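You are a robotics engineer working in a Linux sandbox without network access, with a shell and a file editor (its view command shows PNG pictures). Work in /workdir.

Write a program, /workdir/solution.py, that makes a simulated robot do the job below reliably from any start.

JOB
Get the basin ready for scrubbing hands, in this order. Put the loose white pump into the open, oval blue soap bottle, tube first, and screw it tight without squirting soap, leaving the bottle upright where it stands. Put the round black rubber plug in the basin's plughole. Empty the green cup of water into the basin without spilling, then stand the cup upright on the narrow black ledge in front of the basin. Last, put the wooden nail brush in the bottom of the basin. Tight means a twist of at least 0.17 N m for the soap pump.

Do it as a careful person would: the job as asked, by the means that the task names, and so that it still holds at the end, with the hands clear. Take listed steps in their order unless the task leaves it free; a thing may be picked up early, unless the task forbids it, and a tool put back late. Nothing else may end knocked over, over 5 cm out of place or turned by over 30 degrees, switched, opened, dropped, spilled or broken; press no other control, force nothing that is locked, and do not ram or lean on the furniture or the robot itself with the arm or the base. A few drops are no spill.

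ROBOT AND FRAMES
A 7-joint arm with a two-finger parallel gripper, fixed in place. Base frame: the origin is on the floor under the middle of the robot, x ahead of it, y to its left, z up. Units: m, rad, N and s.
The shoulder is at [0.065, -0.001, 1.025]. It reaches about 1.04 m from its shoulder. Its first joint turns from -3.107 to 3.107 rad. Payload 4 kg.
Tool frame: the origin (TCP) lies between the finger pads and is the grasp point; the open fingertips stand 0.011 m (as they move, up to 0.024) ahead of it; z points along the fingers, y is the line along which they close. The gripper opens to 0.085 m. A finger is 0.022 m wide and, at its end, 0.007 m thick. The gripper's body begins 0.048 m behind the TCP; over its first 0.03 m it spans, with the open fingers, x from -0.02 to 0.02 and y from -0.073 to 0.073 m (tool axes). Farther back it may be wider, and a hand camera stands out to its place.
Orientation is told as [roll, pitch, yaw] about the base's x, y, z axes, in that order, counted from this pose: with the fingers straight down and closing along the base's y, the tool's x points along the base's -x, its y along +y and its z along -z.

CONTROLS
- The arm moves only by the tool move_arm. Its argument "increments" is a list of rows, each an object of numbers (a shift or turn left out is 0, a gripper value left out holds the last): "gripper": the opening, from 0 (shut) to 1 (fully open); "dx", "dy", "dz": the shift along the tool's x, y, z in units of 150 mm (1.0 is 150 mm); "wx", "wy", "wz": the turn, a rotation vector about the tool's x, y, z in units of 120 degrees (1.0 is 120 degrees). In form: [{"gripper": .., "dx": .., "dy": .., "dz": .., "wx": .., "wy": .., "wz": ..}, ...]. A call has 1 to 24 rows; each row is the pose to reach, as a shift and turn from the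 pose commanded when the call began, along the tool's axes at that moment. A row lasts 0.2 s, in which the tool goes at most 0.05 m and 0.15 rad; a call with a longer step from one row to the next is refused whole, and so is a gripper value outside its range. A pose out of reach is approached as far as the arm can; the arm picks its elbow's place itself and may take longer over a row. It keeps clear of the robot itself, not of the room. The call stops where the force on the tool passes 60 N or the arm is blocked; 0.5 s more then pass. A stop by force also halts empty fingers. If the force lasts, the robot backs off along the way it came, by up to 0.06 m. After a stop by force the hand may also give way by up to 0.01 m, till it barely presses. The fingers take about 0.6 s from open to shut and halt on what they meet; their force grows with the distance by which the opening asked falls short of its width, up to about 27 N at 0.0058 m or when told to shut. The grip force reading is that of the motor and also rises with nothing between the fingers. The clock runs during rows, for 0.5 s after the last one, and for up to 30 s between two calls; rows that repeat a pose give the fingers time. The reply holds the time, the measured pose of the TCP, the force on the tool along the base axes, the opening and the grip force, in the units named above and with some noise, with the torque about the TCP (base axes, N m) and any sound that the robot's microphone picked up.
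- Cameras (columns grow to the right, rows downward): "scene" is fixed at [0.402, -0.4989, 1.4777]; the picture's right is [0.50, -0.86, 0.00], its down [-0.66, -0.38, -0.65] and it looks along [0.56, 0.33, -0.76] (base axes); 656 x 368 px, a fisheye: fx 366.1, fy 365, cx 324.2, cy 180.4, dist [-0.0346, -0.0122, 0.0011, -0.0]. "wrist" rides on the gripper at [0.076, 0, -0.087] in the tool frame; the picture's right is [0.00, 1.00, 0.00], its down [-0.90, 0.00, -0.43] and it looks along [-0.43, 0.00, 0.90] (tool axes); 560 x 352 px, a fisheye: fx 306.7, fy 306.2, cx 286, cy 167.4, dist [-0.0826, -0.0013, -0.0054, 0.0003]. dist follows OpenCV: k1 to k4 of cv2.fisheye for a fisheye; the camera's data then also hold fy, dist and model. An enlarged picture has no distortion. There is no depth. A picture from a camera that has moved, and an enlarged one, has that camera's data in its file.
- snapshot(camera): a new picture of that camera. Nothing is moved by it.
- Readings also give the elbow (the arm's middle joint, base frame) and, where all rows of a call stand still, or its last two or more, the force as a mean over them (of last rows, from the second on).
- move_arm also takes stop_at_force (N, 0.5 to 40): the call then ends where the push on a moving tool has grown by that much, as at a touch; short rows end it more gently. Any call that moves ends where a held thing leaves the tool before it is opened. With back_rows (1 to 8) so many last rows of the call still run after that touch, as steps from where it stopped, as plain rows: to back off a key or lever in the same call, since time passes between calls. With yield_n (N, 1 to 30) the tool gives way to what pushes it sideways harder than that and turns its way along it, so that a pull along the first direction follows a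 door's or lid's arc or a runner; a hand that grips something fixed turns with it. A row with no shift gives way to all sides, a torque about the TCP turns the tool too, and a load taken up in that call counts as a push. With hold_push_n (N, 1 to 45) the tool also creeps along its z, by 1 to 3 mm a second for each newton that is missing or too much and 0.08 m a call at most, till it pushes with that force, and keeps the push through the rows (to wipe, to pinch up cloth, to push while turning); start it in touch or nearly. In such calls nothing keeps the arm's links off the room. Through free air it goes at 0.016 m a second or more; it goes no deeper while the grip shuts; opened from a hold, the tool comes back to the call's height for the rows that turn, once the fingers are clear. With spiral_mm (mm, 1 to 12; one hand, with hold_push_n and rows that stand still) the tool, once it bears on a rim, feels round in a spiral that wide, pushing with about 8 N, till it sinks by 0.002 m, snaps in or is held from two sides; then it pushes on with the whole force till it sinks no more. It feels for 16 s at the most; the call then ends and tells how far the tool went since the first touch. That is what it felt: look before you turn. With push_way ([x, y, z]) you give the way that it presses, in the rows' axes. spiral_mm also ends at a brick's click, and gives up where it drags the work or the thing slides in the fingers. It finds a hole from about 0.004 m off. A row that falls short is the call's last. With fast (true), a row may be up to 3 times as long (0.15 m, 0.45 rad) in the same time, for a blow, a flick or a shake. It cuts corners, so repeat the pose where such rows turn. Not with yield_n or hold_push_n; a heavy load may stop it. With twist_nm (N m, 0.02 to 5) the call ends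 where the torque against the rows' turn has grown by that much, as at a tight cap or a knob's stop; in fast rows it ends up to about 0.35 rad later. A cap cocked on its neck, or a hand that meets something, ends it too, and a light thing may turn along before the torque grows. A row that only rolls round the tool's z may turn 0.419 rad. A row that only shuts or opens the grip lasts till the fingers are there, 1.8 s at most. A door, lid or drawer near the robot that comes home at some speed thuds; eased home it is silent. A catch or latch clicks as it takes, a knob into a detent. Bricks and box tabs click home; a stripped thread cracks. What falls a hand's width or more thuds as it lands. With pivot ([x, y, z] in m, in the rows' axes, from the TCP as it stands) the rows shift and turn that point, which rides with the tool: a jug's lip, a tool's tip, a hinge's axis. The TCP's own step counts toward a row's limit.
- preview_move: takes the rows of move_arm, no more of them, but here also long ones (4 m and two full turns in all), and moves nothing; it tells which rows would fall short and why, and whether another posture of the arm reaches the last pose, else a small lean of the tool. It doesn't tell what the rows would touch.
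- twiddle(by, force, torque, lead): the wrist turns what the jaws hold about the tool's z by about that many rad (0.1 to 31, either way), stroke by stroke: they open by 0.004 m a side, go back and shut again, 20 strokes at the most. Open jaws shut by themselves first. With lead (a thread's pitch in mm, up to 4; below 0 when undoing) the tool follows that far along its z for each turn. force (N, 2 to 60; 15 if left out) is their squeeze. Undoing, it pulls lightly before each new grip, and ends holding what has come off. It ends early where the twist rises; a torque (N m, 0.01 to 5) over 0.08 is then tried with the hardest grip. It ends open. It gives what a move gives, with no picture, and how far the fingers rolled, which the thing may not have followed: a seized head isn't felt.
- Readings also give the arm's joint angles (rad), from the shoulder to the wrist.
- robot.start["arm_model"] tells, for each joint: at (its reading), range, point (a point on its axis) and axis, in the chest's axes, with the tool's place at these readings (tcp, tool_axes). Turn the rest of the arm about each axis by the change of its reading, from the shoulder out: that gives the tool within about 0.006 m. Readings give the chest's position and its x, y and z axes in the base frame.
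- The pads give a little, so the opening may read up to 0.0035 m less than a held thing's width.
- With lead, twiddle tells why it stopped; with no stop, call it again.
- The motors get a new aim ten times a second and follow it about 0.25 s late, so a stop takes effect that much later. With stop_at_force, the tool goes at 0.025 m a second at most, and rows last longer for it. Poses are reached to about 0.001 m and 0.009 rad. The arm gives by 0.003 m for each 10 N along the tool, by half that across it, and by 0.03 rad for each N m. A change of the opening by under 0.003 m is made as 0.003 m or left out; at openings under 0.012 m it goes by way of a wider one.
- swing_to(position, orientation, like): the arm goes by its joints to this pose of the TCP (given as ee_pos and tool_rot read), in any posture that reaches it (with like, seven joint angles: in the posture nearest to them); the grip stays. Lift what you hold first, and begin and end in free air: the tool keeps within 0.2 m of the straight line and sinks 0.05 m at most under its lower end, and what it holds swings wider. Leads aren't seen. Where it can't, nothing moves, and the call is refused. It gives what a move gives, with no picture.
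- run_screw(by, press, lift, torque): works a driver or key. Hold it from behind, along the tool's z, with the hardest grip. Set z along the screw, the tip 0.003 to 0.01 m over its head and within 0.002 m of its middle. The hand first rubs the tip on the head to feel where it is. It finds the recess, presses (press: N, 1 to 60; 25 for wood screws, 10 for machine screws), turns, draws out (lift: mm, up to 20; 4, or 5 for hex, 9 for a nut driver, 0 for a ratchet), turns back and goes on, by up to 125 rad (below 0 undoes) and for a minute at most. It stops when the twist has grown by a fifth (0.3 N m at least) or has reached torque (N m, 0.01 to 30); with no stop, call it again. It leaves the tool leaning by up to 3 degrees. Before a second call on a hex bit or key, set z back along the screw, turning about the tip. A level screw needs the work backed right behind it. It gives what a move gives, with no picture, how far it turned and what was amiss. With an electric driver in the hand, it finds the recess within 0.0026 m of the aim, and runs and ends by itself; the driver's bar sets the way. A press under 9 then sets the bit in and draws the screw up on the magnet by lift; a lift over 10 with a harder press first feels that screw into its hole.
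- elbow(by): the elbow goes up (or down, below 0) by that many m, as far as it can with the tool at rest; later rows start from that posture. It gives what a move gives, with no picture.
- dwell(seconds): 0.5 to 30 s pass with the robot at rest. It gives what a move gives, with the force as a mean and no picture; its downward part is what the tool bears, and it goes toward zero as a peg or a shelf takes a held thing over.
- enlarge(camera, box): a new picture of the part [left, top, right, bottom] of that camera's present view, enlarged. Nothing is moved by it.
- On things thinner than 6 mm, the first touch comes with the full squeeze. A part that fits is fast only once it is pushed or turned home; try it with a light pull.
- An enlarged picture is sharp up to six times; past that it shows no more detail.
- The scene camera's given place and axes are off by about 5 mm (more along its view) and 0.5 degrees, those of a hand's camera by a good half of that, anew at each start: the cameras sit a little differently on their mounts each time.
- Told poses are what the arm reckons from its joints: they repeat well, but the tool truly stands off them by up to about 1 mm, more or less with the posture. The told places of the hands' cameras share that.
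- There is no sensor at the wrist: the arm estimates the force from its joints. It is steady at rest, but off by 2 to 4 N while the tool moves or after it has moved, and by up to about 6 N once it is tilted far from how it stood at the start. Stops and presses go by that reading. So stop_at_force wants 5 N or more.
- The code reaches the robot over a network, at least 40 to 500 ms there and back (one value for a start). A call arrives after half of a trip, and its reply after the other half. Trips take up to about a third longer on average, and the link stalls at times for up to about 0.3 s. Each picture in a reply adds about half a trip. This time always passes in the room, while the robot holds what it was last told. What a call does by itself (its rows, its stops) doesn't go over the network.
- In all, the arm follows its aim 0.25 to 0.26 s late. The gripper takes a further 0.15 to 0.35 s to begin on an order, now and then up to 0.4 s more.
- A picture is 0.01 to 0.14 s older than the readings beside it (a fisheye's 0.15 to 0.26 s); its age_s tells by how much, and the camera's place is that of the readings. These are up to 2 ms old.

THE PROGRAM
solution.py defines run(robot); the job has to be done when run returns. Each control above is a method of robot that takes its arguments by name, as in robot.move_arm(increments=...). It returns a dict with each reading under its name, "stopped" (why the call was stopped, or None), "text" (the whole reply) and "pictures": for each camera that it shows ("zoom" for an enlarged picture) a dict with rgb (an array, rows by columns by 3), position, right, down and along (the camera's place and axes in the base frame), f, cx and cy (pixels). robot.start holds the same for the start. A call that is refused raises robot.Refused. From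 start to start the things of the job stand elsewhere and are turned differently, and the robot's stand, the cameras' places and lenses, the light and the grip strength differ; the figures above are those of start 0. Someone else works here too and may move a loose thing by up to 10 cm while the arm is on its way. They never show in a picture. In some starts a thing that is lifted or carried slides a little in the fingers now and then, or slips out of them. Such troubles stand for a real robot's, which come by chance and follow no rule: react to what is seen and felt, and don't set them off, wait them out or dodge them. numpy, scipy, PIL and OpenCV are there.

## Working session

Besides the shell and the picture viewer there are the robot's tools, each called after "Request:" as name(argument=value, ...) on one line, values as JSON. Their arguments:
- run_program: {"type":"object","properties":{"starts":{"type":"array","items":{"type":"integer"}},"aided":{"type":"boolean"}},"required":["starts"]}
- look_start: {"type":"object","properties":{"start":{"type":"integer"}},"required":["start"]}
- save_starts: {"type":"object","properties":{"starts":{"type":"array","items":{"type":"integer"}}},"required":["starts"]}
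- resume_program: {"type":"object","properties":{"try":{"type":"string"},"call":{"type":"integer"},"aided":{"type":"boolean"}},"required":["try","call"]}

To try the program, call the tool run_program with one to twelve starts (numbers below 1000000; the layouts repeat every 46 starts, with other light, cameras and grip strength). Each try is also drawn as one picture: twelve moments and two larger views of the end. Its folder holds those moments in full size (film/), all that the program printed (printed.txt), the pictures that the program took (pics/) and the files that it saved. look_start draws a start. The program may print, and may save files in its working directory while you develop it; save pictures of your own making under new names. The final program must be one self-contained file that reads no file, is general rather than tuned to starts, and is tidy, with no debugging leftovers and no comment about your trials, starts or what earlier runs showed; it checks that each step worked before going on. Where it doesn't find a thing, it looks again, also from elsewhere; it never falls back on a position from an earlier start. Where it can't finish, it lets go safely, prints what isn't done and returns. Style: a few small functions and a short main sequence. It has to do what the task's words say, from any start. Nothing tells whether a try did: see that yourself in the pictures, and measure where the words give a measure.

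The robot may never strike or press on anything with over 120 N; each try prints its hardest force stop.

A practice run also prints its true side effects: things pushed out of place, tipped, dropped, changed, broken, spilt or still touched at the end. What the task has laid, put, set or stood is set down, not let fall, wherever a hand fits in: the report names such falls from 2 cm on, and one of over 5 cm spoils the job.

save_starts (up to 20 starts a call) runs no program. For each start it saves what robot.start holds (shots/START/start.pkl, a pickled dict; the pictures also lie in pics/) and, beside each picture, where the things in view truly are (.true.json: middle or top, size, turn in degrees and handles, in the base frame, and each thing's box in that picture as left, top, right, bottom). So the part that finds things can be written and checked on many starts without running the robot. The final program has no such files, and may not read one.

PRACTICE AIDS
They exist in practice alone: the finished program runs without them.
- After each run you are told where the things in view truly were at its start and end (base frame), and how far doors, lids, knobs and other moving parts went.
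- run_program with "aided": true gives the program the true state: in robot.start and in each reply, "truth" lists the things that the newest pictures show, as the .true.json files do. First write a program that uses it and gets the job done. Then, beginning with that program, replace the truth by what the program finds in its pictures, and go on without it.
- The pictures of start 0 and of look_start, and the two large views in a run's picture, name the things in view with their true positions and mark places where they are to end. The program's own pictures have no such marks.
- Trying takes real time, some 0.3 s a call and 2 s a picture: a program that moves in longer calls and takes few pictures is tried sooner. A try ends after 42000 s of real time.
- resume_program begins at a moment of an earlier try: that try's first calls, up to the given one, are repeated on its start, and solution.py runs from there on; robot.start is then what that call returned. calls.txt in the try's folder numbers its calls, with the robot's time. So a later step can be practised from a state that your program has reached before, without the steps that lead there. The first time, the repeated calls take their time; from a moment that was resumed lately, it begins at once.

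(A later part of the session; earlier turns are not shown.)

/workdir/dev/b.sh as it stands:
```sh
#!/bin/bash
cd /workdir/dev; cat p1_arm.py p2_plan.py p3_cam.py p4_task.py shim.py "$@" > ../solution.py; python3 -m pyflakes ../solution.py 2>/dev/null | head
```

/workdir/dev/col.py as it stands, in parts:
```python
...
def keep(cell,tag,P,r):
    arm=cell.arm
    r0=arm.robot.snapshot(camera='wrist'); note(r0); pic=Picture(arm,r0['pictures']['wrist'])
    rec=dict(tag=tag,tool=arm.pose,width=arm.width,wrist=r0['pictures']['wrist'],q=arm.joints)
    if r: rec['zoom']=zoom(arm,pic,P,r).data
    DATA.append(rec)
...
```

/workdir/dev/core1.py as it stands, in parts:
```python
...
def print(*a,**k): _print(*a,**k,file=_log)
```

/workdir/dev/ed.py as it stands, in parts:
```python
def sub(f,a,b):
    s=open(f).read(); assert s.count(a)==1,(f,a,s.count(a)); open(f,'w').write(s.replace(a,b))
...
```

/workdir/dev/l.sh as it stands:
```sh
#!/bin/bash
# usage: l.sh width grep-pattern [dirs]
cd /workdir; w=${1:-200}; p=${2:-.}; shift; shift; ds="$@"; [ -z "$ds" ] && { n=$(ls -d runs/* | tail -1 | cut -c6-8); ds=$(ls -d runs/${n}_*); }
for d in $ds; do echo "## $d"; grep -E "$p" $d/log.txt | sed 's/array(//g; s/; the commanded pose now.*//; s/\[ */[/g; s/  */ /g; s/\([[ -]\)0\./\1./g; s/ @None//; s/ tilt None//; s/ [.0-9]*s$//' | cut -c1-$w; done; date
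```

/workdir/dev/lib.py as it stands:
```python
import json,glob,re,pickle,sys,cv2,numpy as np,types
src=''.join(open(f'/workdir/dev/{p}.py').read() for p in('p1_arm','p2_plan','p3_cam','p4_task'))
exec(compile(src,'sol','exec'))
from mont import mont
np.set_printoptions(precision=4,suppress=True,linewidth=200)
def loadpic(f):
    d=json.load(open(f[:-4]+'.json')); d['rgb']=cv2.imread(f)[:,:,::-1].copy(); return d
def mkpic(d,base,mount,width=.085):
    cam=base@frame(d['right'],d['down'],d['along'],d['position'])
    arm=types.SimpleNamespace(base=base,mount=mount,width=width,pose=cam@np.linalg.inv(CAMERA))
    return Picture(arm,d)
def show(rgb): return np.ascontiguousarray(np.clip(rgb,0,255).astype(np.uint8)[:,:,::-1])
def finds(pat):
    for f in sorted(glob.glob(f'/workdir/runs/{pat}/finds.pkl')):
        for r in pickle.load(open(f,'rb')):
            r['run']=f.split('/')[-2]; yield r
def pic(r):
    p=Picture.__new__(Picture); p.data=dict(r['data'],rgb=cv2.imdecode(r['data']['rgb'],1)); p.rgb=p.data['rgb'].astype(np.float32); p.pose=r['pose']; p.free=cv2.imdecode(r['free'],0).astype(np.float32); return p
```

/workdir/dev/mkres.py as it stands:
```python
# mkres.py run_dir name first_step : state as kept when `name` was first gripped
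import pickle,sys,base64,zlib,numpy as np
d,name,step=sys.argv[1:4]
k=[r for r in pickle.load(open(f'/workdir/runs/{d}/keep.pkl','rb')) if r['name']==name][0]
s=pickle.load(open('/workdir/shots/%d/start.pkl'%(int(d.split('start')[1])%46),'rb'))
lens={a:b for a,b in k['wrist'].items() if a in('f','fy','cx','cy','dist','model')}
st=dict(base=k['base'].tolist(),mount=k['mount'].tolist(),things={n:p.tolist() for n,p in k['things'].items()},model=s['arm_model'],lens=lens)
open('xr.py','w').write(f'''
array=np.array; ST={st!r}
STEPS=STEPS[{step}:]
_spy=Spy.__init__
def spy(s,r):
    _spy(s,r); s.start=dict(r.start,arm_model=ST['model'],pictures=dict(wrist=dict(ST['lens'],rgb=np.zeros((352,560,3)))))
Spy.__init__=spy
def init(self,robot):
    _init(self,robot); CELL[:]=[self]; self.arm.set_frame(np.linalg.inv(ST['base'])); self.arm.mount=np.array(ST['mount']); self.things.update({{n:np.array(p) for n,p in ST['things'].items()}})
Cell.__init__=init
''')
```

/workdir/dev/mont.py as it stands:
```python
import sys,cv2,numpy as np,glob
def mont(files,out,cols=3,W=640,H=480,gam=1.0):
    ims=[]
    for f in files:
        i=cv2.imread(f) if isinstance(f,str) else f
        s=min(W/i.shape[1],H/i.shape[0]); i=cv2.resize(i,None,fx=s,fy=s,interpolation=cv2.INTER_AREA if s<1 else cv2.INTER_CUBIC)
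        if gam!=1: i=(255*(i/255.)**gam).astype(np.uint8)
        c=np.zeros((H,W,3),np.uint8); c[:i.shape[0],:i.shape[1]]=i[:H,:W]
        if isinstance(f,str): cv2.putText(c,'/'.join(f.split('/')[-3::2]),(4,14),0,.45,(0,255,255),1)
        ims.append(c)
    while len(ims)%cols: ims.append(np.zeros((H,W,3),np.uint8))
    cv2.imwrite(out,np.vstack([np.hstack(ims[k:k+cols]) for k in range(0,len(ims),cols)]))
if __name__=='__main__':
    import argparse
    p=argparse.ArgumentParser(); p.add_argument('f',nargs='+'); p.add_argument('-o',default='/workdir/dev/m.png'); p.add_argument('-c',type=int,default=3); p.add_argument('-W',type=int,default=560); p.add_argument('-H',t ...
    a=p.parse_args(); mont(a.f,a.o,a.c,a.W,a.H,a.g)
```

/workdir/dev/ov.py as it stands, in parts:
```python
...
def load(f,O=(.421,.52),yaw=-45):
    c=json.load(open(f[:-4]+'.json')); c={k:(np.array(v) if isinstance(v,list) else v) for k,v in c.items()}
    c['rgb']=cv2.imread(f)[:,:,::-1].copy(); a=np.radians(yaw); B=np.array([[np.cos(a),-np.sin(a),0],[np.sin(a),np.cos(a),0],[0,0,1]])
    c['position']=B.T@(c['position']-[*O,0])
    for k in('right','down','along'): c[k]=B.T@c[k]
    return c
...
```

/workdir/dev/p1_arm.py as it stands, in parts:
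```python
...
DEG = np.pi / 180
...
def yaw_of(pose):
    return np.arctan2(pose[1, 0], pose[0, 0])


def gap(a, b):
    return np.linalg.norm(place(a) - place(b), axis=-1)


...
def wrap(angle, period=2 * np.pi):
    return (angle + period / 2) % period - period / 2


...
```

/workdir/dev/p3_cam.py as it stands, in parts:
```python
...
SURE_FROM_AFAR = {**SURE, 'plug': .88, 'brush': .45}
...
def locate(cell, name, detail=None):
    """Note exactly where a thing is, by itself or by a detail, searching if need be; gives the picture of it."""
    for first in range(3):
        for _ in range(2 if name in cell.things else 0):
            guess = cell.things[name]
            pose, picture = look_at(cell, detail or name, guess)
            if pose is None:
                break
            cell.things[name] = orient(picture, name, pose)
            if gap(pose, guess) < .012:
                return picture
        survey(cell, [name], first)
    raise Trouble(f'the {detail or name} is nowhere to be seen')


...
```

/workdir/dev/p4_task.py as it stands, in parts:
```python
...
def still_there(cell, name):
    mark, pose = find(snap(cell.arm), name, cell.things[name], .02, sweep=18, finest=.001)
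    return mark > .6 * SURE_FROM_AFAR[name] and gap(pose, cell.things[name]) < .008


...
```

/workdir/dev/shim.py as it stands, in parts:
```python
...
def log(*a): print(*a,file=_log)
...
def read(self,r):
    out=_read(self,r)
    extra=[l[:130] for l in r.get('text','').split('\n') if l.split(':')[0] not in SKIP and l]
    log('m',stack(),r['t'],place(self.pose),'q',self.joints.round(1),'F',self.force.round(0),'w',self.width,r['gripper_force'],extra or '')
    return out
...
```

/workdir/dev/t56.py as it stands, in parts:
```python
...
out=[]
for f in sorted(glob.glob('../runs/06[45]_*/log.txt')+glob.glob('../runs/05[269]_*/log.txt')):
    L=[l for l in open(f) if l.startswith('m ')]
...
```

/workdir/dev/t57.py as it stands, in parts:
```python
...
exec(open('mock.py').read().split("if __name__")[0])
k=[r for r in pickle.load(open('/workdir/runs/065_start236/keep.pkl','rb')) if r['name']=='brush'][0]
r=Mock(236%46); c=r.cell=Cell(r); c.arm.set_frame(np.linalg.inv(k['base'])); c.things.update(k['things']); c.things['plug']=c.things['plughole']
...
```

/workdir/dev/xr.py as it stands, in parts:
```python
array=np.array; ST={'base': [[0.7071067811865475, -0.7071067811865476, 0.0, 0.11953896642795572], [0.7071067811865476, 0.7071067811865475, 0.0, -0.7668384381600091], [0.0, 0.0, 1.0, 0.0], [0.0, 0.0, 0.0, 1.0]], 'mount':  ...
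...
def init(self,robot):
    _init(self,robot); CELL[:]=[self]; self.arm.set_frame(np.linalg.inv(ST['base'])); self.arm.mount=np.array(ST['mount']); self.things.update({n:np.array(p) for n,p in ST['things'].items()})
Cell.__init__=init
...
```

```bash
cd /workdir/dev; ./l.sh 170 ' f look_at|H |!!|grip<close|set_down|FAIL|stopp|^m move_brush|^m grip<move'
```

```text
## runs/070_start236
 f look_at<locate<put_brush2 brush .58 [-.0631 .0172] 70 off .4 err [2.6 3.4] -0 z .798 tilt 177
 f look_at<locate<take<move_b brush .55 [-.0634 .0171] 70 off .2 err [2.4 3.3] -0 z .798 tilt 177
m grip<close_in<take<move_br 654.0 [-.0775 -.0205 .8265] q [1.2 1.1 . .7 .2 1.1 -.8] F [1. -1. 2.] w .0281 30.6 
 H brush in tool [-4.7 -1.5 -1.2] world [-3.1 -4. . ] tilt 179 expected 0 @ None None
 H brush in tool [-6.1 -1.1 -.1] world [-3.7 -4.9 -. ] tilt 127 expected 52 @ None None
m press<set_down<move_brush< 667.5 [-.0731 -.0256 .8228] q [.7 1. -.2 1.5 -1.6 .5 1. ] F [1. . 3.] w .0281 30.7 
m press<set_down<move_brush< 669.9 [-.0728 -.0255 .8223] q [.7 1. -.2 1.5 -1.6 .5 1. ] F [2. -3. 8.] w .0281 30.9 
m press<set_down<move_brush< 671.4 [-.0724 -.0252 .8233] q [.7 1. -.2 1.5 -1.6 .5 .9] F [. -2. 1.] w .0281 30.8 
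 H brush in tool [-5.8 -1. -.7] world [-3.1 -5. .3] tilt 127 expected 52 @ None None
m grip<move_brush<put_brush2 672.9 [-.0727 -.0255 .8242] q [.7 1. -.2 1.5 -1.6 .5 .9] F [1. -1. 1.] w .0361 .1 
 H brush in tool [-6.5 -2.9 3.2] world [-7. -3.3 -.6] tilt 138 expected 52 @ None None
m move_brush<put_brush2 674.9 [-.0439 -.0357 .8247] q [.7 1. -.2 1.5 -1.6 .5 1. ] F [-2. -. -.] w .0361 .0 
 H brush in tool [-8.9 .9 12. ] world [-11.7 -1.6 -9.2] tilt 75 expected 52 @ None None
 f look_at<locate<put_brush2 brush .51 [-.0732 .0139] 68 off 22.0 err [-10.3 5.7] 0 z .798 tilt 75
 f look_at<locate<put_brush2 brush .50 [-.0627 .0103] 68 off .8 err [.2 2.2] 0 z .798 tilt 75
 f look_at<locate<take<move_b brush .49 [-.0628 .0103] 68 off 1.6 err [.1 2.2] 0 z .798 tilt 75
 f look_at<locate<take<move_b brush .44 [-.0735 .0141] 68 off 13.1 err [-10.6 6. ] 0 z .798 tilt 75
 f look_at<locate<take<move_b brush .44 [-.0732 .0138] 68 off 12.9 err [-10.3 5.6] 0 z .798 tilt 75
 f look_at<locate<take<move_b brush .58 [-.0734 .0138] 68 off 5.5 err [-10.5 5.6] 0 z .798 tilt 75
 f look_at<locate<take<move_b brush .48 [-.0733 .0142] 68 off 12.9 err [-10.4 6.1] 0 z .798 tilt 75
 f look_at<locate<take<move_b brush .48 [-.0733 .014 ] 68 off 13.1 err [-10.4 5.8] 0 z .798 tilt 75
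 f look_at<locate<take<move_b brush .56 [-.0731 .0139] 68 off 7.2 err [-10.2 5.7] 0 z .798 tilt 75
 f look_at<locate<take<move_b brush .46 [-.0734 .014 ] 68 off 13.4 err [-10.5 5.9] 0 z .798 tilt 75
 f look_at<locate<take<move_b brush .47 [-.0733 .014 ] 68 off 13.1 err [-10.4 5.8] 0 z .798 tilt 75
 f look_at<locate<take<move_b brush .56 [-.0731 .0139] 68 off 7.1 err [-10.2 5.7] 0 z .798 tilt 75
m grip<close_in<take<move_br 859.0 [-.0773 -.0275 .8249] q [1.3 1.1 .2 .7 -. 1.1 -.8] F [1. -. 3.] w .0357 30.6 
 H brush in tool [-.7 -3.1 -3.3] world [-3.5 -.2 3. ] tilt 79 expected 0 @ None None
 H brush in tool [-.5 -2.7 -2.8] world [-.1 -1.2 3.7] tilt 31 expected 52 @ None None
m press<set_down<move_brush< 872.0 [-.071 -.0257 .8195] q [.7 1. -.2 1.5 -1.6 .5 .9] F [1. -4. 7.] w .0353 29.1 
m press<set_down<move_brush< 873.4 [-.0713 -.0267 .8196] q [.7 1. -.2 1.5 -1.6 .5 .9] F [. -1. 2.] w .0353 29.2 
 H brush in tool [-.3 -2.7 -2. ] world [-.5 -.6 3.3] tilt 31 expected 52 @ None None
m grip<move_brush<put_brush2 874.9 [-.0712 -.0268 .818 ] q [.7 1. -.2 1.5 -1.6 .5 .9] F [-. -1. 1.] w .0437 .1 
 H brush in tool [1.2 -.1 -4.5] world [3.4 -1.2 2.9] tilt 18 expected 52 @ None None
m move_brush<put_brush2 876.9 [-.0425 -.0364 .819 ] q [.7 1. -.2 1.5 -1.6 .5 1. ] F [-1. -1. 1.] w .0437 .0 
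 H brush in tool [-3.3 -6.6 11.3] world [-12.6 4.2 -2.1] tilt 3 expected 52 @ None None
 f look_at<locate<put_brush2 brush .75 [-.0629 .0141] 68 off 30.4 err [.7 1. ] -0 z .798 tilt 3
 f look_at<locate<put_brush2 brush .87 [-.0627 .0146] 68 off .5 err [.9 1.5] -0 z .798 tilt 3
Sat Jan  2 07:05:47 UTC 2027
```

```bash
cd /workdir/dev; cat > t58.py <<'E'
exec(open('lib.py').read())
last={}; offs={}
for r in finds('0[2-6][0-9]_*'):
    for f in r['finds']:
        n=f['name']
        if n in('plug','cup','brush','pump','bottle') and f['true'] is not None:
            k=(r['run'],n); P=f['true']
            if k in last and gap(P,last[k])>.004 and abs(P[2,3]-last[k][2,3])<.003 and abs(P[2,3]-{'plug':.763,'cup':.794,'brush':.761,'pump':.758,'bottle':0}[n])<.004 and 'still' in r['where']:
                print(r['run'],n,'%.0f'%(gap(P,last[k])*1000),'turn %.0f'%(wrap(yaw_of(P)-yaw_of(last[k]))/DEG),r['where'][:16],'mark %.2f off %.0f'%(f['mark'],gap(f['found'],f['guess'])*1000))
            elif 'still' in r['where']: offs.setdefault(n,[]).append((gap(f['found'],f['guess'])*1000,f['mark']))
            last[k]=P
for n,v in offs.items(): v=np.array(v); print(n,len(v),np.sort(v[:,0])[-14:].round(),np.sort(v[:,1])[:10].round(2))
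E
python3 t58.py
```

```text
030_start201 brush 73 turn 0 still_there<take mark 0.15 off 26
034_start213 brush 57 turn -1 still_there<take mark 0.35 off 24
034_start218 plug 87 turn -2 still_there<take mark 0.24 off 21
037_start201 plug 61 turn 0 still_there<take mark 0.15 off 23
045_start220 plug 87 turn 2 still_there<take mark 0.28 off 12
045_start222 plug 89 turn -5 still_there<take mark 0.28 off 15
059_start227 plug 29 turn -2 still_there<take mark 1.32 off 1
059_start227 plug 26 turn 0 still_there<take mark 0.26 off 23
065_start236 brush 58 turn -1 still_there<take mark 0.18 off 19
065_start239 plug 91 turn 3 still_there<take mark 0.30 off 19
pump 261 [3. 3. 3. 3. 3. 3. 3. 3. 3. 3. 3. 3. 3. 3.] [0.67 0.68 0.68 0.69 0.69 0.7  0.7  0.71 0.71 0.72]
plug 162 [1. 1. 1. 1. 1. 2. 2. 2. 2. 2. 2. 2. 2. 2.] [0.64 0.64 0.73 0.74 0.74 0.75 0.76 0.76 0.78 0.88]
cup 108 [2. 2. 2. 2. 2. 2. 2. 2. 2. 2. 2. 2. 2. 2.] [0.69 0.7  0.7  0.71 0.72 0.73 0.73 0.73 0.74 0.74]
brush 189 [ 5.  5.  6.  6.  6.  7.  7.  8.  8.  9.  9. 14. 15. 16.] [0.52 0.52 0.54 0.56 0.57 0.57 0.58 0.59 0.6  0.6 ]
```

```bash
cd /workdir/dev; python3 - <<'E'
from ed import *
sub('p4_task.py','''    return mark > .6 * SURE_FROM_AFAR[name] and gap(pose, cell.things[name]) < .008''','''    return mark > .42 and gap(pose, cell.things[name]) < (.017 if name == 'brush' else .008)''')
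sub('p3_cam.py','''            if gap(pose, guess) < .012:''','''            if gap(cell.things[name], guess) < .012:''')
E
python3 mkres.py 065_start239 plug 3; ./b.sh xr.py
```

```text
(no output)
```

Request:
resume_program(try="065_start239", call=217, aided=true)

```text
start 239: the program ran to its end; ended at 714 s after 138 calls; force stops 0; side effects: nail brush tipped; nail brush was let fall 4 cm into its place; picture: runs/071_start239/film.png
truly, at the start (base frame, m): blue soap bottle middle [0.289, 0.37, 0.805], turned -51.0 degrees; rubber basin plug middle [0.416, 0.209, 0.763], turned -164.0 degrees; plughole top [0.455, 0.549, 0.772], turned -45.0 degrees; plastic cup middle [0.56, 0.134, 0.794], turned 143.0 degrees; white basin middle [0.457, 0.556, 0.808], turned -45.0 degrees; nail brush middle [0.156, 0.561, 0.761], turned 58.0 degrees; basin top [0.457, 0.556, 0.78], turned -45.0 degrees
truly, at the end (base frame, m): blue soap bottle middle [0.293, 0.372, 0.805], turned -55.0 degrees; plughole top [0.455, 0.549, 0.772], turned -45.0 degrees; plastic cup middle [0.426, 0.242, 0.794], turned -56.0 degrees; white basin middle [0.457, 0.556, 0.808], turned -45.0 degrees; nail brush middle [0.12, 0.576, 0.762], turned 43.0 degrees; basin top [0.457, 0.556, 0.78], turned -45.0 degrees; soap pump head middle [0.29, 0.364, 0.895], slid to -0.0 (shut 0.0, open 0.011); soap pump middle [0.293, 0.372, 0.813], turned -24.0 degrees; tap knob middle [0.532, 0.626, 1.034], turned to 0.0 degrees (shut 0.0, open 90.0)
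truly, parts that move: tap knob turns from 0 (shut) to 90 (open) degrees: 0 at the start, 0 to 0 on the way, 0 at the end; soap pump head slides from 0 (shut) to 11 (open) mm: -0 at the start, -0 to 0.7 on the way, -0 at the end; spare pump head slides from 0 (shut) to 11 (open) mm: -0 at the start, -0 to -0 on the way, -0 at the end
put_brush: what was gripped is not lifted
put_brush: there is no way to take the brush
put_brush: there is no way to take the brush
put_brush: there is no way to take the brush
Not done: put the brush in the basin
```

```bash
cd /workdir/dev; ./l.sh 170 ' f |H |!!|grip<close|touch|FAIL|==='| sed 's/\["stopped.*//'; python3 mkres.py 065_start232 cup 5; sed -i "s/^    _init(self,robot); CELL/    ST['things'].update(cup=shift(.17,-.245,TOP)); _init(self,robot); CELL/" xr.py; ./b.sh xr.py
```

```text
## runs/071_start239
===== put_plug [1.0621 .3253 -5.6662]
 f survey plug .59 [.4835 -.3661] 0 off 338.2 err [467. -376.6] 0 z .797 tilt 2
 f survey cup .67 [.3689 -.2237] 0 off 235.3 err [-1.1 2. ] 0 z .794 tilt 0
 f survey brush .76 [-.2209 -.2098] -78 off 384.2 err [-3.4 -.4] -1 z .761 tilt 0
 f survey plug .63 [.3636 -.427 ] 0 off 243.6 err [347.1 -437.5] 0 z .797 tilt 2
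 f survey plug .53 [-.2154 -.2336] 0 off 373.3 err [-231.9 -244.1] 0 z .797 tilt 2
 f survey plug .72 [.3965 -.3525] 0 off 250.1 err [380. -363.] 0 z .797 tilt 2
 f survey plug .59 [.0164 .0116] 0 off 20.1 err [-.1 1.1] 0 z .797 tilt 2
 f look_at<locate<take<put_pl plug .99 [.0174 .0109] 0 off 1.2 err [.9 .4] 0 z .797 tilt 2
 f orient<locate<take<put_plu ring .35 [.0174 .0109] -84 off .0 err [.9 .4] 4 z .797 tilt 2
 f still_there<close_in<take< plug .69 [.0163 .0117] -84 off 1.4 err [-.2 1.2] 0 z .797 tilt 2
 f still_there<close_in<take< plug .83 [.0173 .0118] -84 off 1.0 err [.8 1.3] 0 z .797 tilt 2
 f still_there<close_in<take< plug .77 [.0164 .0108] -84 off 1.0 err [-.1 .3] 0 z .797 tilt 2
m grip<close_in<take<put_plu 464.6 [.0163 .0038 .8223] q [1. .9 -.1 1.4 .4 .5 -.6] F [1. -1. 2.] w .004 26.8 
 H plug in tool [-.3 .6 -.1] world [.5 -.4 . ] tilt 1 expected 0 @ None None
m touch<seat_plug<put_plug 474.8 [-.0013 -.012 .8168] q [1.1 .9 .1 1.3 .4 .7 -1.1] F [-1. 1. .] w .004 26.5 
 H plug in tool [-.4 .4 -.7] world [. -.7 .5] tilt 2 expected 0 @ None None
 f look_at<put_plug plughole .77 [.002 -.0058] 0 off .2 err [-.3 .6] 0 z .772
 f put_plug ring .69 [.0021 -.006 ] 57 off .2 err [-.3 .5] 1 z .791 tilt 1
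===== empty_cup [1.0621 .3253 -5.6662]
 f survey cup .66 [.3689 -.2237] 0 off 235.3 err [-1.1 2. ] 0 z .794 tilt 0
 f survey brush .76 [-.2209 -.2098] -78 off 384.2 err [-3.4 -.4] -1 z .761 tilt 0
 f look_at<locate<take<empty_ cup .83 [.3701 -.2248] 0 off 1.6 err [. .8] 0 z .794 tilt 0
 f still_there<close_in<take< cup .81 [.3708 -.2248] 0 off .8 err [.8 .8] 0 z .794 tilt 0
 f still_there<close_in<take< cup .81 [.3708 -.2248] 0 off .8 err [.8 .8] 0 z .794 tilt 0
 f still_there<close_in<take< cup .83 [.3716 -.2248] 0 off 1.5 err [1.6 .8] 0 z .794 tilt 0
m grip<close_in<take<empty_c 523.4 [.3641 -.2248 .8213] q [.9 .9 .1 1.9 1.3 .9 -2.7] F [-. -1. -.] w .0709 29.7 
 H cup in tool [-.4 .1 -.6] world [-.7 -.1 . ] tilt 0 expected 0 @ None None
 H cup in tool [.2 -.3 -.5] world [-.3 .3 .4] tilt 0 expected 0 @ None None
 H cup in tool [1. .3 .2] world [.6 .5 .7] tilt 0 expected 0 @ None None
 H cup in tool [.7 .5 -.2] world [.6 -. -.7] tilt 112 expected 68 @ None None
!! refused swing_to it found no way there; nothing moved {'position': [.429, .235, 1.04 ]), 'orientation': [-.011, .963, -1.057]), 'like': [.031, .572, .002, 1.541, -.807
 H cup in tool [1.4 .2 2.1] world [-2.4 .8 -.1] tilt 0 expected 0 @ None None
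 f look_at<locate<empty_cup cup .86 [.1993 -.2438] 0 off 1.9 err [.4 .2] 0 z .794 tilt 0
===== put_brush [1.0621 .3253 -5.6662]
 f survey brush .76 [-.2209 -.2098] -78 off 384.2 err [-3.4 -.4] -1 z .761 tilt 0
 f look_at<locate<take<move_b brush .79 [-.2172 -.2096] -77 off 3.7 err [.4 -.2] -0 z .761 tilt 0
 f still_there<close_in<take< brush .73 [-.2188 -.2068] -77 off 3.2 err [-1.3 2.5] -0 z .761 tilt 0
 f still_there<close_in<take< brush .64 [-.22 -.2061] -77 off 4.5 err [-2.5 3.3] -0 z .761 tilt 0
 f still_there<close_in<take< brush .59 [-.2203 -.2051] -77 off 5.4 err [-2.7 4.3] -0 z .761 tilt 0
m grip<close_in<take<move_br 630.2 [-.2065 -.234 .7833] q [1. .8 -.2 1.9 -1.4 .4 -2. ] F [-3. . 1.] w .0396 29.4 
 H brush in tool [-1.4 3.6 1.5] world [-3.9 .9 1. ] tilt 2 expected 0 @ None None
!! what was gripped is not lifted lift<move_brush<put_brush
 f survey brush .55 [-.257 -.2238] 84 off 416.0 err [-3.4 .5] -4 z .762 tilt 90
 f look_at<locate<take<move_b brush .38 [-.2532 -.2243] -92 off 3.8 err [.4 -. ] 0 z .762 tilt 90
!! there is no way to take the brush plan_grasp<take<move_brush
 f survey brush .55 [-.257 -.2238] 84 off 416.0 err [-3.4 .5] -4 z .762 tilt 90
 f look_at<locate<take<move_b brush .37 [-.2533 -.2242] -92 off 3.8 err [.4 . ] 0 z .762 tilt 90
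!! there is no way to take the brush plan_grasp<take<move_brush
 f survey brush .58 [-.259 -.2238] -90 off 418.0 err [-5.4 .5] 2 z .762 tilt 90
 f look_at<locate<take<move_b brush .39 [-.2532 -.224 ] -92 off 5.8 err [.4 .3] 0 z .762 tilt 90
!! there is no way to take the brush plan_grasp<take<move_brush
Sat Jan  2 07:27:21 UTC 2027
```

Request:
resume_program(try="065_start232", call=263, aided=true)

```text
start 232: the program ran to its end; ended at 638 s after 61 calls; force stops 0; side effects: none; picture: runs/072_start232/film.png
truly, at the start (base frame, m): blue soap bottle middle [0.37, -0.289, 0.805], turned -141.0 degrees; rubber basin plug middle [0.296, -0.461, 0.763], turned 56.0 degrees; plughole top [0.55, -0.455, 0.772], turned -135.0 degrees; plastic cup middle [0.002, -0.36, 0.794], turned -120.0 degrees; white basin middle [0.556, -0.457, 0.808], turned -135.0 degrees; basin ledge top [0.383, -0.284, 0.744], turned -135.0 degrees; nail brush middle [0.541, -0.179, 0.761], turned 97.0 degrees; basin top [0.556, -0.457, 0.78], turned -135.0 degrees
truly, at the end (base frame, m): blue soap bottle middle [0.366, -0.298, 0.805], turned -141.0 degrees; rubber basin plug middle [0.549, -0.455, 0.791], turned 8.0 degrees; plughole top [0.55, -0.455, 0.772], turned -135.0 degrees; plastic cup middle [0.26, -0.406, 0.794], turned -126.0 degrees; white basin middle [0.556, -0.457, 0.808], turned -135.0 degrees; nail brush middle [0.587, -0.387, 0.799], turned 153.0 degrees; basin top [0.556, -0.457, 0.78], turned -135.0 degrees; soap pump head middle [0.374, -0.296, 0.895], slid to -0.0 (shut 0.0, open 0.011); soap pump middle [0.366, -0.298, 0.813], turned 100.0 degrees; tap knob middle [0.626, -0.532, 1.034], turned to 0.0 degrees (shut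 0.0, open 90.0)
truly, parts that move: soap pump head slides from 0 (shut) to 11 (open) mm: -0 at the start, -0 to 0.6 on the way, -0 at the end; tap knob turns from 0 (shut) to 90 (open) degrees: 0 at the start, 0 to 0 on the way, 0 at the end; spare pump head slides from 0 (shut) to 11 (open) mm: -0 at the start, -0 to -0 on the way, -0 at the end
put_brush: what was gripped is not lifted
```

```bash
cd /workdir/dev; ./l.sh 170 '.'| sed 's/\["stopped.*//'
```

```text
## runs/072_start232
m set_frame<__init__<__init_ 501.4 [.2298 -.4137 .9429] q [-1.5 .5 -. 1.7 -.5 1.1 2. ] F [-. 1. -1.] w .0848 .1 ['2.71 times; it has an f, cx and cy of its own']
m set_frame<init 501.4 [.1978 -.2605 .9429] q [-1.5 .5 -. 1.7 -.5 1.1 2. ] F [-. -1. -1.] w .0848 .1 ['2.71 times; it has an f, cx and cy of its own']
===== put_brush [1.9062 2.6475 -1.0028]
m reach<travel<go_over<surve 504.1 [.1699 -.2717 1.0835] q [-1.1 .1 .2 1.7 -.1 1.1 .5] F [. -2. -.] w .0852 .1 
m grip<go_over<survey 505.8 [.1693 -.2719 1.0831] q [-1.1 .1 .2 1.7 -.1 1.1 .5] F [. -2. .] w .0 21.5 
 f survey brush .76 [-.1888 -.2057] 54 off 354.5 err [-.6 .7] 2 z .761 tilt 0
m swing<travel<go_over<look_ 509.8 [-.0799 -.2278 .9703] q [-.7 .2 .1 2. -.5 .7 1.2] F [-1. -1. -.] w .0 21.5 
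m reach<travel<go_over<look_ 511.5 [-.1669 -.228 .8761] q [-.5 .4 -. 2.1 -.7 .3 1.1] F [1. -2. -.] w .0 21.1 
m grip<go_over<look_at<locat 513.2 [-.1666 -.2278 .8764] q [-.5 .4 -. 2.1 -.7 .3 1.1] F [1. -2. -.] w .0848 .1 
 f look_at<locate<take<move_b brush .73 [-.1873 -.2071] 52 off 2.0 err [.9 -.7] -0 z .761 tilt 0
m reach<travel<take<move_bru 516.8 [-.0816 -.2277 1.0394] q [-.6 .1 .2 1.8 -.4 .9 1. ] F [-. -2. -2.] w .0848 .0 
m swing<travel<take<move_bru 529.6 [-.0795 -.2308 1.0404] q [-.6 .1 .3 1.9 -.7 .9 -2.9] F [-. -1. -1.] w .0848 .0 
m reach<travel<take<move_bru 531.4 [-.1584 -.2308 .8905] q [-.6 .4 .1 2.1 -1.3 .5 -2.8] F [-. -3. -.] w .0848 .1 
m grip<take<move_brush<put_b 532.7 [-.1581 -.2302 .8913] q [-.6 .4 .1 2.1 -1.3 .5 -2.8] F [. -2. -1.] w .052 .2 
 f still_there<close_in<take< brush .72 [-.1878 -.2059] 52 off 1.3 err [.4 .5] -0 z .761 tilt 0
m close_in<take<move_brush<p 536.5 [-.1566 -.2302 .8313] q [-.6 .6 . 2.2 -1.7 .4 -2.3] F [-1. -2. -1.] w .052 .0 
 f still_there<close_in<take< brush .74 [-.1884 -.2037] 52 off 3.6 err [-.3 2.7] -0 z .761 tilt 0
m close_in<take<move_brush<p 538.8 [-.1712 -.2204 .8058] q [-.6 .6 . 2.2 -1.8 .4 -2.2] F [-2. -3. 1.] w .052 .0 
 f still_there<close_in<take< brush .75 [-.1877 -.2043] 52 off 2.8 err [.5 2.1] -0 z .761 tilt 0
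m close_in<take<move_brush<p 541.0 [-.1832 -.2107 .7809] q [-.5 .7 .1 2.1 -2. .4 -2.1] F [1. -2. -.] w .052 .1 
m grip<close_in<take<move_br 543.0 [-.1825 -.2113 .7821] q [-.5 .7 .1 2.1 -2. .4 -2.1] F [1. -1. 3.] w .0388 26.9 
 H brush in tool [-.2 2.6 1.7] world [-2.3 2.1 . ] tilt 1 expected 0 @ None None
m lift<move_brush<put_brush 545.1 [-.1586 -.2366 .8719] q [-.6 .4 .1 2.3 -1.9 .4 -2.2] F [-1. -3. .] w .0184 3.3 ['stopped in row 6: the held thing left the tool; the com
!! what was gripped is not lifted lift<move_brush<put_brush
m press<free_hand 546.4 [-.1583 -.2367 .8708] q [-.6 .4 .1 2.3 -1.9 .4 -2.2] F [-1. -2. .] w .0 20.8 
m grip<free_hand 547.4 [-.1584 -.2366 .8709] q [-.6 .4 .1 2.3 -1.9 .4 -2.2] F [-1. -2. .] w .0 20.8 
m grip<let_go<free_hand 548.9 [-.1584 -.2366 .8709] q [-.6 .4 .1 2.3 -1.9 .4 -2.2] F [-1. -2. .] w .0449 .2 
m let_go<free_hand 551.3 [-.146 -.2495 .9949] q [.1 .2 .9 2.2 -1. .6 -3.1] F [-1. -2. -1.] w .0449 .1 
m reach<travel<go_over<surve 552.5 [-.0795 -.25 .9945] q [-.1 .2 .9 2.2 -1. .8 -2.9] F [-1. -1. .] w .0449 .1 
m swing<travel<go_over<surve 563.1 [.1702 -.2712 1.0831] q [-1.2 .1 . 1.7 -.1 1.1 .5] F [-1. -3. -1.] w .0449 .1 
m grip<go_over<survey 565.1 [.1703 -.2717 1.0829] q [-1.2 .1 . 1.7 -.1 1.1 .5] F [-1. -3. -1.] w .0 21.9 
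 f survey brush .65 [-.1888 -.1897] 54 off 359.6 err [-.6 1.1] 3 z .761 tilt 0
m swing<travel<go_over<look_ 570.8 [-.1499 -.2297 .9696] q [-.8 .2 -.1 2.2 -1.2 .4 1.7] F [-. -1. .] w .0 21.7 
m reach<travel<go_over<look_ 572.5 [-.149 -.2275 .8654] q [-.6 .5 .1 2.3 -2. .5 2.6] F [-. -4. -1.] w .0 21.8 
m grip<go_over<look_at<locat 574.1 [-.1491 -.2275 .8659] q [-.6 .5 .1 2.3 -2. .5 2.6] F [-1. -4. -1.] w .0852 .0 
 f look_at<locate<take<move_b brush .67 [-.1866 -.1893] 51 off 2.3 err [1.6 1.5] 0 z .761 tilt 0
m reach<travel<take<move_bru 577.5 [-.0786 -.2287 1.0396] q [-.6 .1 .3 2.1 -.9 .8 1.5] F [-1. -3. -.] w .0852 .1 
m swing<travel<take<move_bru 591.2 [-.0802 -.2292 1.0396] q [-.6 .1 .3 1.9 -.7 .9 -2.9] F [-1. -2. -1.] w .0852 .0 
m reach<travel<take<move_bru 592.9 [-.169 -.2291 .8913] q [-.5 .4 .1 2.1 -1.3 .4 -2.9] F [-1. -2. -.] w .0852 .0 
m grip<take<move_brush<put_b 594.4 [-.1691 -.2294 .8916] q [-.5 .4 .1 2.1 -1.3 .4 -2.9] F [-. -2. -.] w .052 .0 
 f still_there<close_in<take< brush .75 [-.1869 -.1894] 51 off .3 err [1.3 1.5] 0 z .761 tilt 0
m close_in<take<move_brush<p 597.9 [-.1698 -.2287 .8309] q [-.6 .6 . 2.2 -1.7 .4 -2.3] F [-1. -2. -.] w .052 .0 
 f still_there<close_in<take< brush .73 [-.1867 -.1879] 51 off 1.4 err [1.5 2.9] 0 z .761 tilt 0
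m close_in<take<move_brush<p 600.2 [-.1824 -.2186 .8064] q [-.5 .6 .1 2.2 -1.9 .4 -2.2] F [-. -2. -1.] w .052 .0 
 f still_there<close_in<take< brush .69 [-.1867 -.1879] 51 off 1.4 err [1.5 2.9] 0 z .761 tilt 0
m close_in<take<move_brush<p 602.5 [-.1945 -.208 .7808] q [-.5 .7 .1 2.1 -2. .4 -2.1] F [. -2. -.] w .052 .1 
m grip<close_in<take<move_br 604.4 [-.1952 -.2079 .7822] q [-.5 .7 .1 2.1 -2. .4 -2.1] F [-1. -3. 2.] w .0388 26.5 
 H brush in tool [.8 3.5 2.3] world [-3.7 2. . ] tilt 1 expected 0 @ None None
m lift<move_brush<put_brush 607.3 [-.1697 -.2423 .9343] q [-.4 .3 .2 2.4 -2.2 .4 -1.9] F [-. -4. -1.] w .0388 26.6 
m reach<travel<bring<move_br 611.0 [-.0572 -.0493 .9694] q [-.8 1. .2 .5 -.5 1.8 -2.7] F [-1. -1. -2.] w .0388 26.6 
m reach<move_brush<put_brush 612.9 [-.0586 -.0503 .8373] q [-.7 1.1 .2 .8 -.6 1.5 -2.5] F [-1. -. -.] w .0388 26.6 
 H brush in tool [.3 3.9 2.2] world [-3.9 -2.1 -.6] tilt 10 expected 11 @ None None
m press<set_down<move_brush< 615.8 [-.0587 -.0492 .8237] q [-.7 1.1 .2 .8 -.6 1.5 -2.5] F [-. -1. 9.] w .0388 26.1 
m press<set_down<move_brush< 617.3 [-.0584 -.0501 .824 ] q [-.7 1.1 .2 .8 -.6 1.5 -2.5] F [-1. . 1.] w .0388 26.4 
 H brush in tool [.4 3.9 3. ] world [-4.1 -2.3 -1.4] tilt 9 expected 11 @ None None
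m grip<let_go<move_brush<put 618.9 [-.0581 -.0502 .8227] q [-.7 1.1 .2 .8 -.6 1.5 -2.5] F [-1. . -1.] w .0529 .1 
m let_go<move_brush<put_brus 621.2 [-.0592 -.0506 .9733] q [-.8 1. .3 .5 -.6 1.8 -2.7] F [-1. -. -.] w .0529 .0 
m reach<travel<go_over<look_ 622.4 [.0204 -.0503 .9736] q [-.9 1. .3 .4 -.5 1.9 -2.6] F [-1. -1. -1.] w .0529 .1 
m swing<travel<go_over<look_ 628.9 [.0203 -.061 .9141] q [-.8 .6 -.1 1.6 .4 .6 -.6] F [-. -3. -.] w .0529 .0 
m reach<travel<go_over<look_ 630.2 [-.0725 -.0612 .9137] q [-.5 .6 -. 1.6 .4 .6 -.8] F [. -2. .] w .0529 .1 
m grip<go_over<look_at<locat 631.7 [-.0726 -.061 .9134] q [-.5 .6 -. 1.6 .4 .6 -.8] F [-1. -2. -1.] w .0852 .0 
 f look_at<locate<put_brush brush .89 [-.0722 -.0272] -72 off 8.6 err [1.4 -.4] 0 z .799 tilt 4
m reach<travel<go_over<surve 635.4 [.1697 -.2719 1.0836] q [-1.3 .1 -.1 1.7 -.1 1.1 .5] F [. -2. -1.] w .0852 .0 
m grip<go_over<survey 637.1 [.1697 -.2718 1.0838] q [-1.3 .1 -.1 1.7 -.1 1.1 .5] F [. -2. -1.] w .0 22.0 
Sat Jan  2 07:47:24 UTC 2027
```

```bash
cd /workdir/dev; cat > t59.py <<'E'
exec(open('lib.py').read())
import os
rows=[]
for d in sorted(glob.glob('/workdir/runs/0[3-7][0-9]_*')):
    if not os.path.exists(d+'/keep.pkl') or not os.path.exists(d+'/log.txt'): continue
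    K=[k for k in pickle.load(open(d+'/keep.pkl','rb')) if k['name']=='brush']
    L=open(d+'/log.txt').read().split('\n'); H=[i for i,l in enumerate(L) if l.startswith('  H brush')]
    if len(K)!=len(H): continue
    for k,i in zip(K,H):
        if 'grip<' in L[i-1] and ('take' in L[i-1]):
            g=np.linalg.inv(k['hold']); lean=np.degrees(np.arcsin(abs(g[2,1]))); tilt=np.degrees(np.arcsin(abs(g[2,0])))
            along=(g@[0,0,.01,1])[0]*1000; slip=[l for l in L[i+1:i+4] if 'left the tool' in l]
            rows.append((round(lean),round(tilt),round(along),re.search(r' w (\S+ \S+)',L[i-1]).group(1),d.split('/')[-1],re.sub(r' q .* w ',' w ',slip[0])[2:130] if slip else ''))
print(len(rows))
for lo,hi in((0,6),(6,18),(18,28),(28,40)):
    s=[r for r in rows if lo<=r[0]<hi]; print('lean',lo,hi,len(s),'slips',sum(bool(r[5]) for r in s))
for r in rows:
    if r[5] or r[0]>=28: print(r)
E
python3 t59.py; grep -A8 'H brush' ../runs/071_start239/log.txt | cut -c1-260 | head -5
```

```text
48
lean 0 6 18 slips 3
lean 6 18 15 slips 1
lean 18 28 5 slips 0
lean 28 40 10 slips 3
(34, 12, 21, '0.0388 26.6', '030_start202', '')
(34, 0, -19, '0.0389 35.2', '030_start204', '')
(34, 12, 0, '0.0392 26.4', '034_start200', "put_brush 481.4 [-0.1559 -0.2606  0.8934] w 0.0008 2.6 ['stopped in row 4: the held thing left the tool; the commanded pose is n")
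(34, 0, 20, '0.0391 31.6', '034_start201', '')
(34, 13, 1, '0.0393 42.0', '034_start205', '')
(0, 15, 21, '0.0361 25.8', '037_start200', "lift<put_brush 585.9 [-0.1212 -0.2422  0.9277] w 0.0 20.3 ['stopped in row 9: the held thing left the tool; the commanded pose i")
(12, 15, 1, '0.0375 25.1', '037_start213', "lift<put_brush 509.0 [-0.1951 -0.2284  0.8476] w 0.0111 2.3 ['stopped in row 4: the held thing left the tool; the commanded pose")
(35, 12, -20, '0.0396 24.5', '037_start213', '')
(0, 0, 34, '0.0374 22.9', '045_start222', "lift<move_brush<put_brush 591.4 [-0.0844 -0.3059  0.8495] w 0.0 14.6 ['stopped in row 4: the held thing left the tool; the comma")
(34, 0, 19, '0.0387 37.3', '059_start229', '')
(0, 30, -7, '0.0361 30.5', '065_start236', "lift<move_brush<put_brush 531.4 [-0.1562 -0.2695  0.8765] w 0.0 25.2 ['stopped in row 6: the held thing left the tool; the comma")
(33, 12, 24, '0.0396 29.4', '071_start239', "lift<move_brush<put_brush 632.3 [-0.2062 -0.235   0.8814] w 0.0 22.1 ['stopped in row 6: the held thing left the tool; the comma")
(33, 0, 0, '0.0388 26.9', '072_start232', "lift<move_brush<put_brush 545.1 [-0.1586 -0.2366  0.8719] w 0.0184 3.3 ['stopped in row 6: the held thing left the tool; the com")
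(33, 0, -20, '0.0388 26.5', '072_start232', '')
  H brush in tool [-1.4  3.6  1.5] world [-3.9  0.9  1. ] tilt 2 expected 0 @ None None
m lift<move_brush<put_brush 632.3 [-0.2062 -0.235   0.8814] q [ 1.1  0.6 -0.   1.9 -1.1  0.6 -2.4] F [ 0. -0. -0.] w 0.0 22.1 ['stopped in row 6: the held thing left the tool; the commanded pose is now the measured one']
!! what was gripped is not lifted lift<move_brush<put_brush
m press<free_hand 633.6 [-0.2067 -0.2353  0.8802] q [ 1.1  0.6 -0.   1.9 -1.1  0.6 -2.4] F [ 0. -0.  0.] w 0.0 21.8 
m grip<free_hand 634.6 [-0.2066 -0.2352  0.8802] q [ 1.1  0.6 -0.   1.9 -1.1  0.6 -2.4] F [ 0. -0.  0.] w 0.0 21.5 
```

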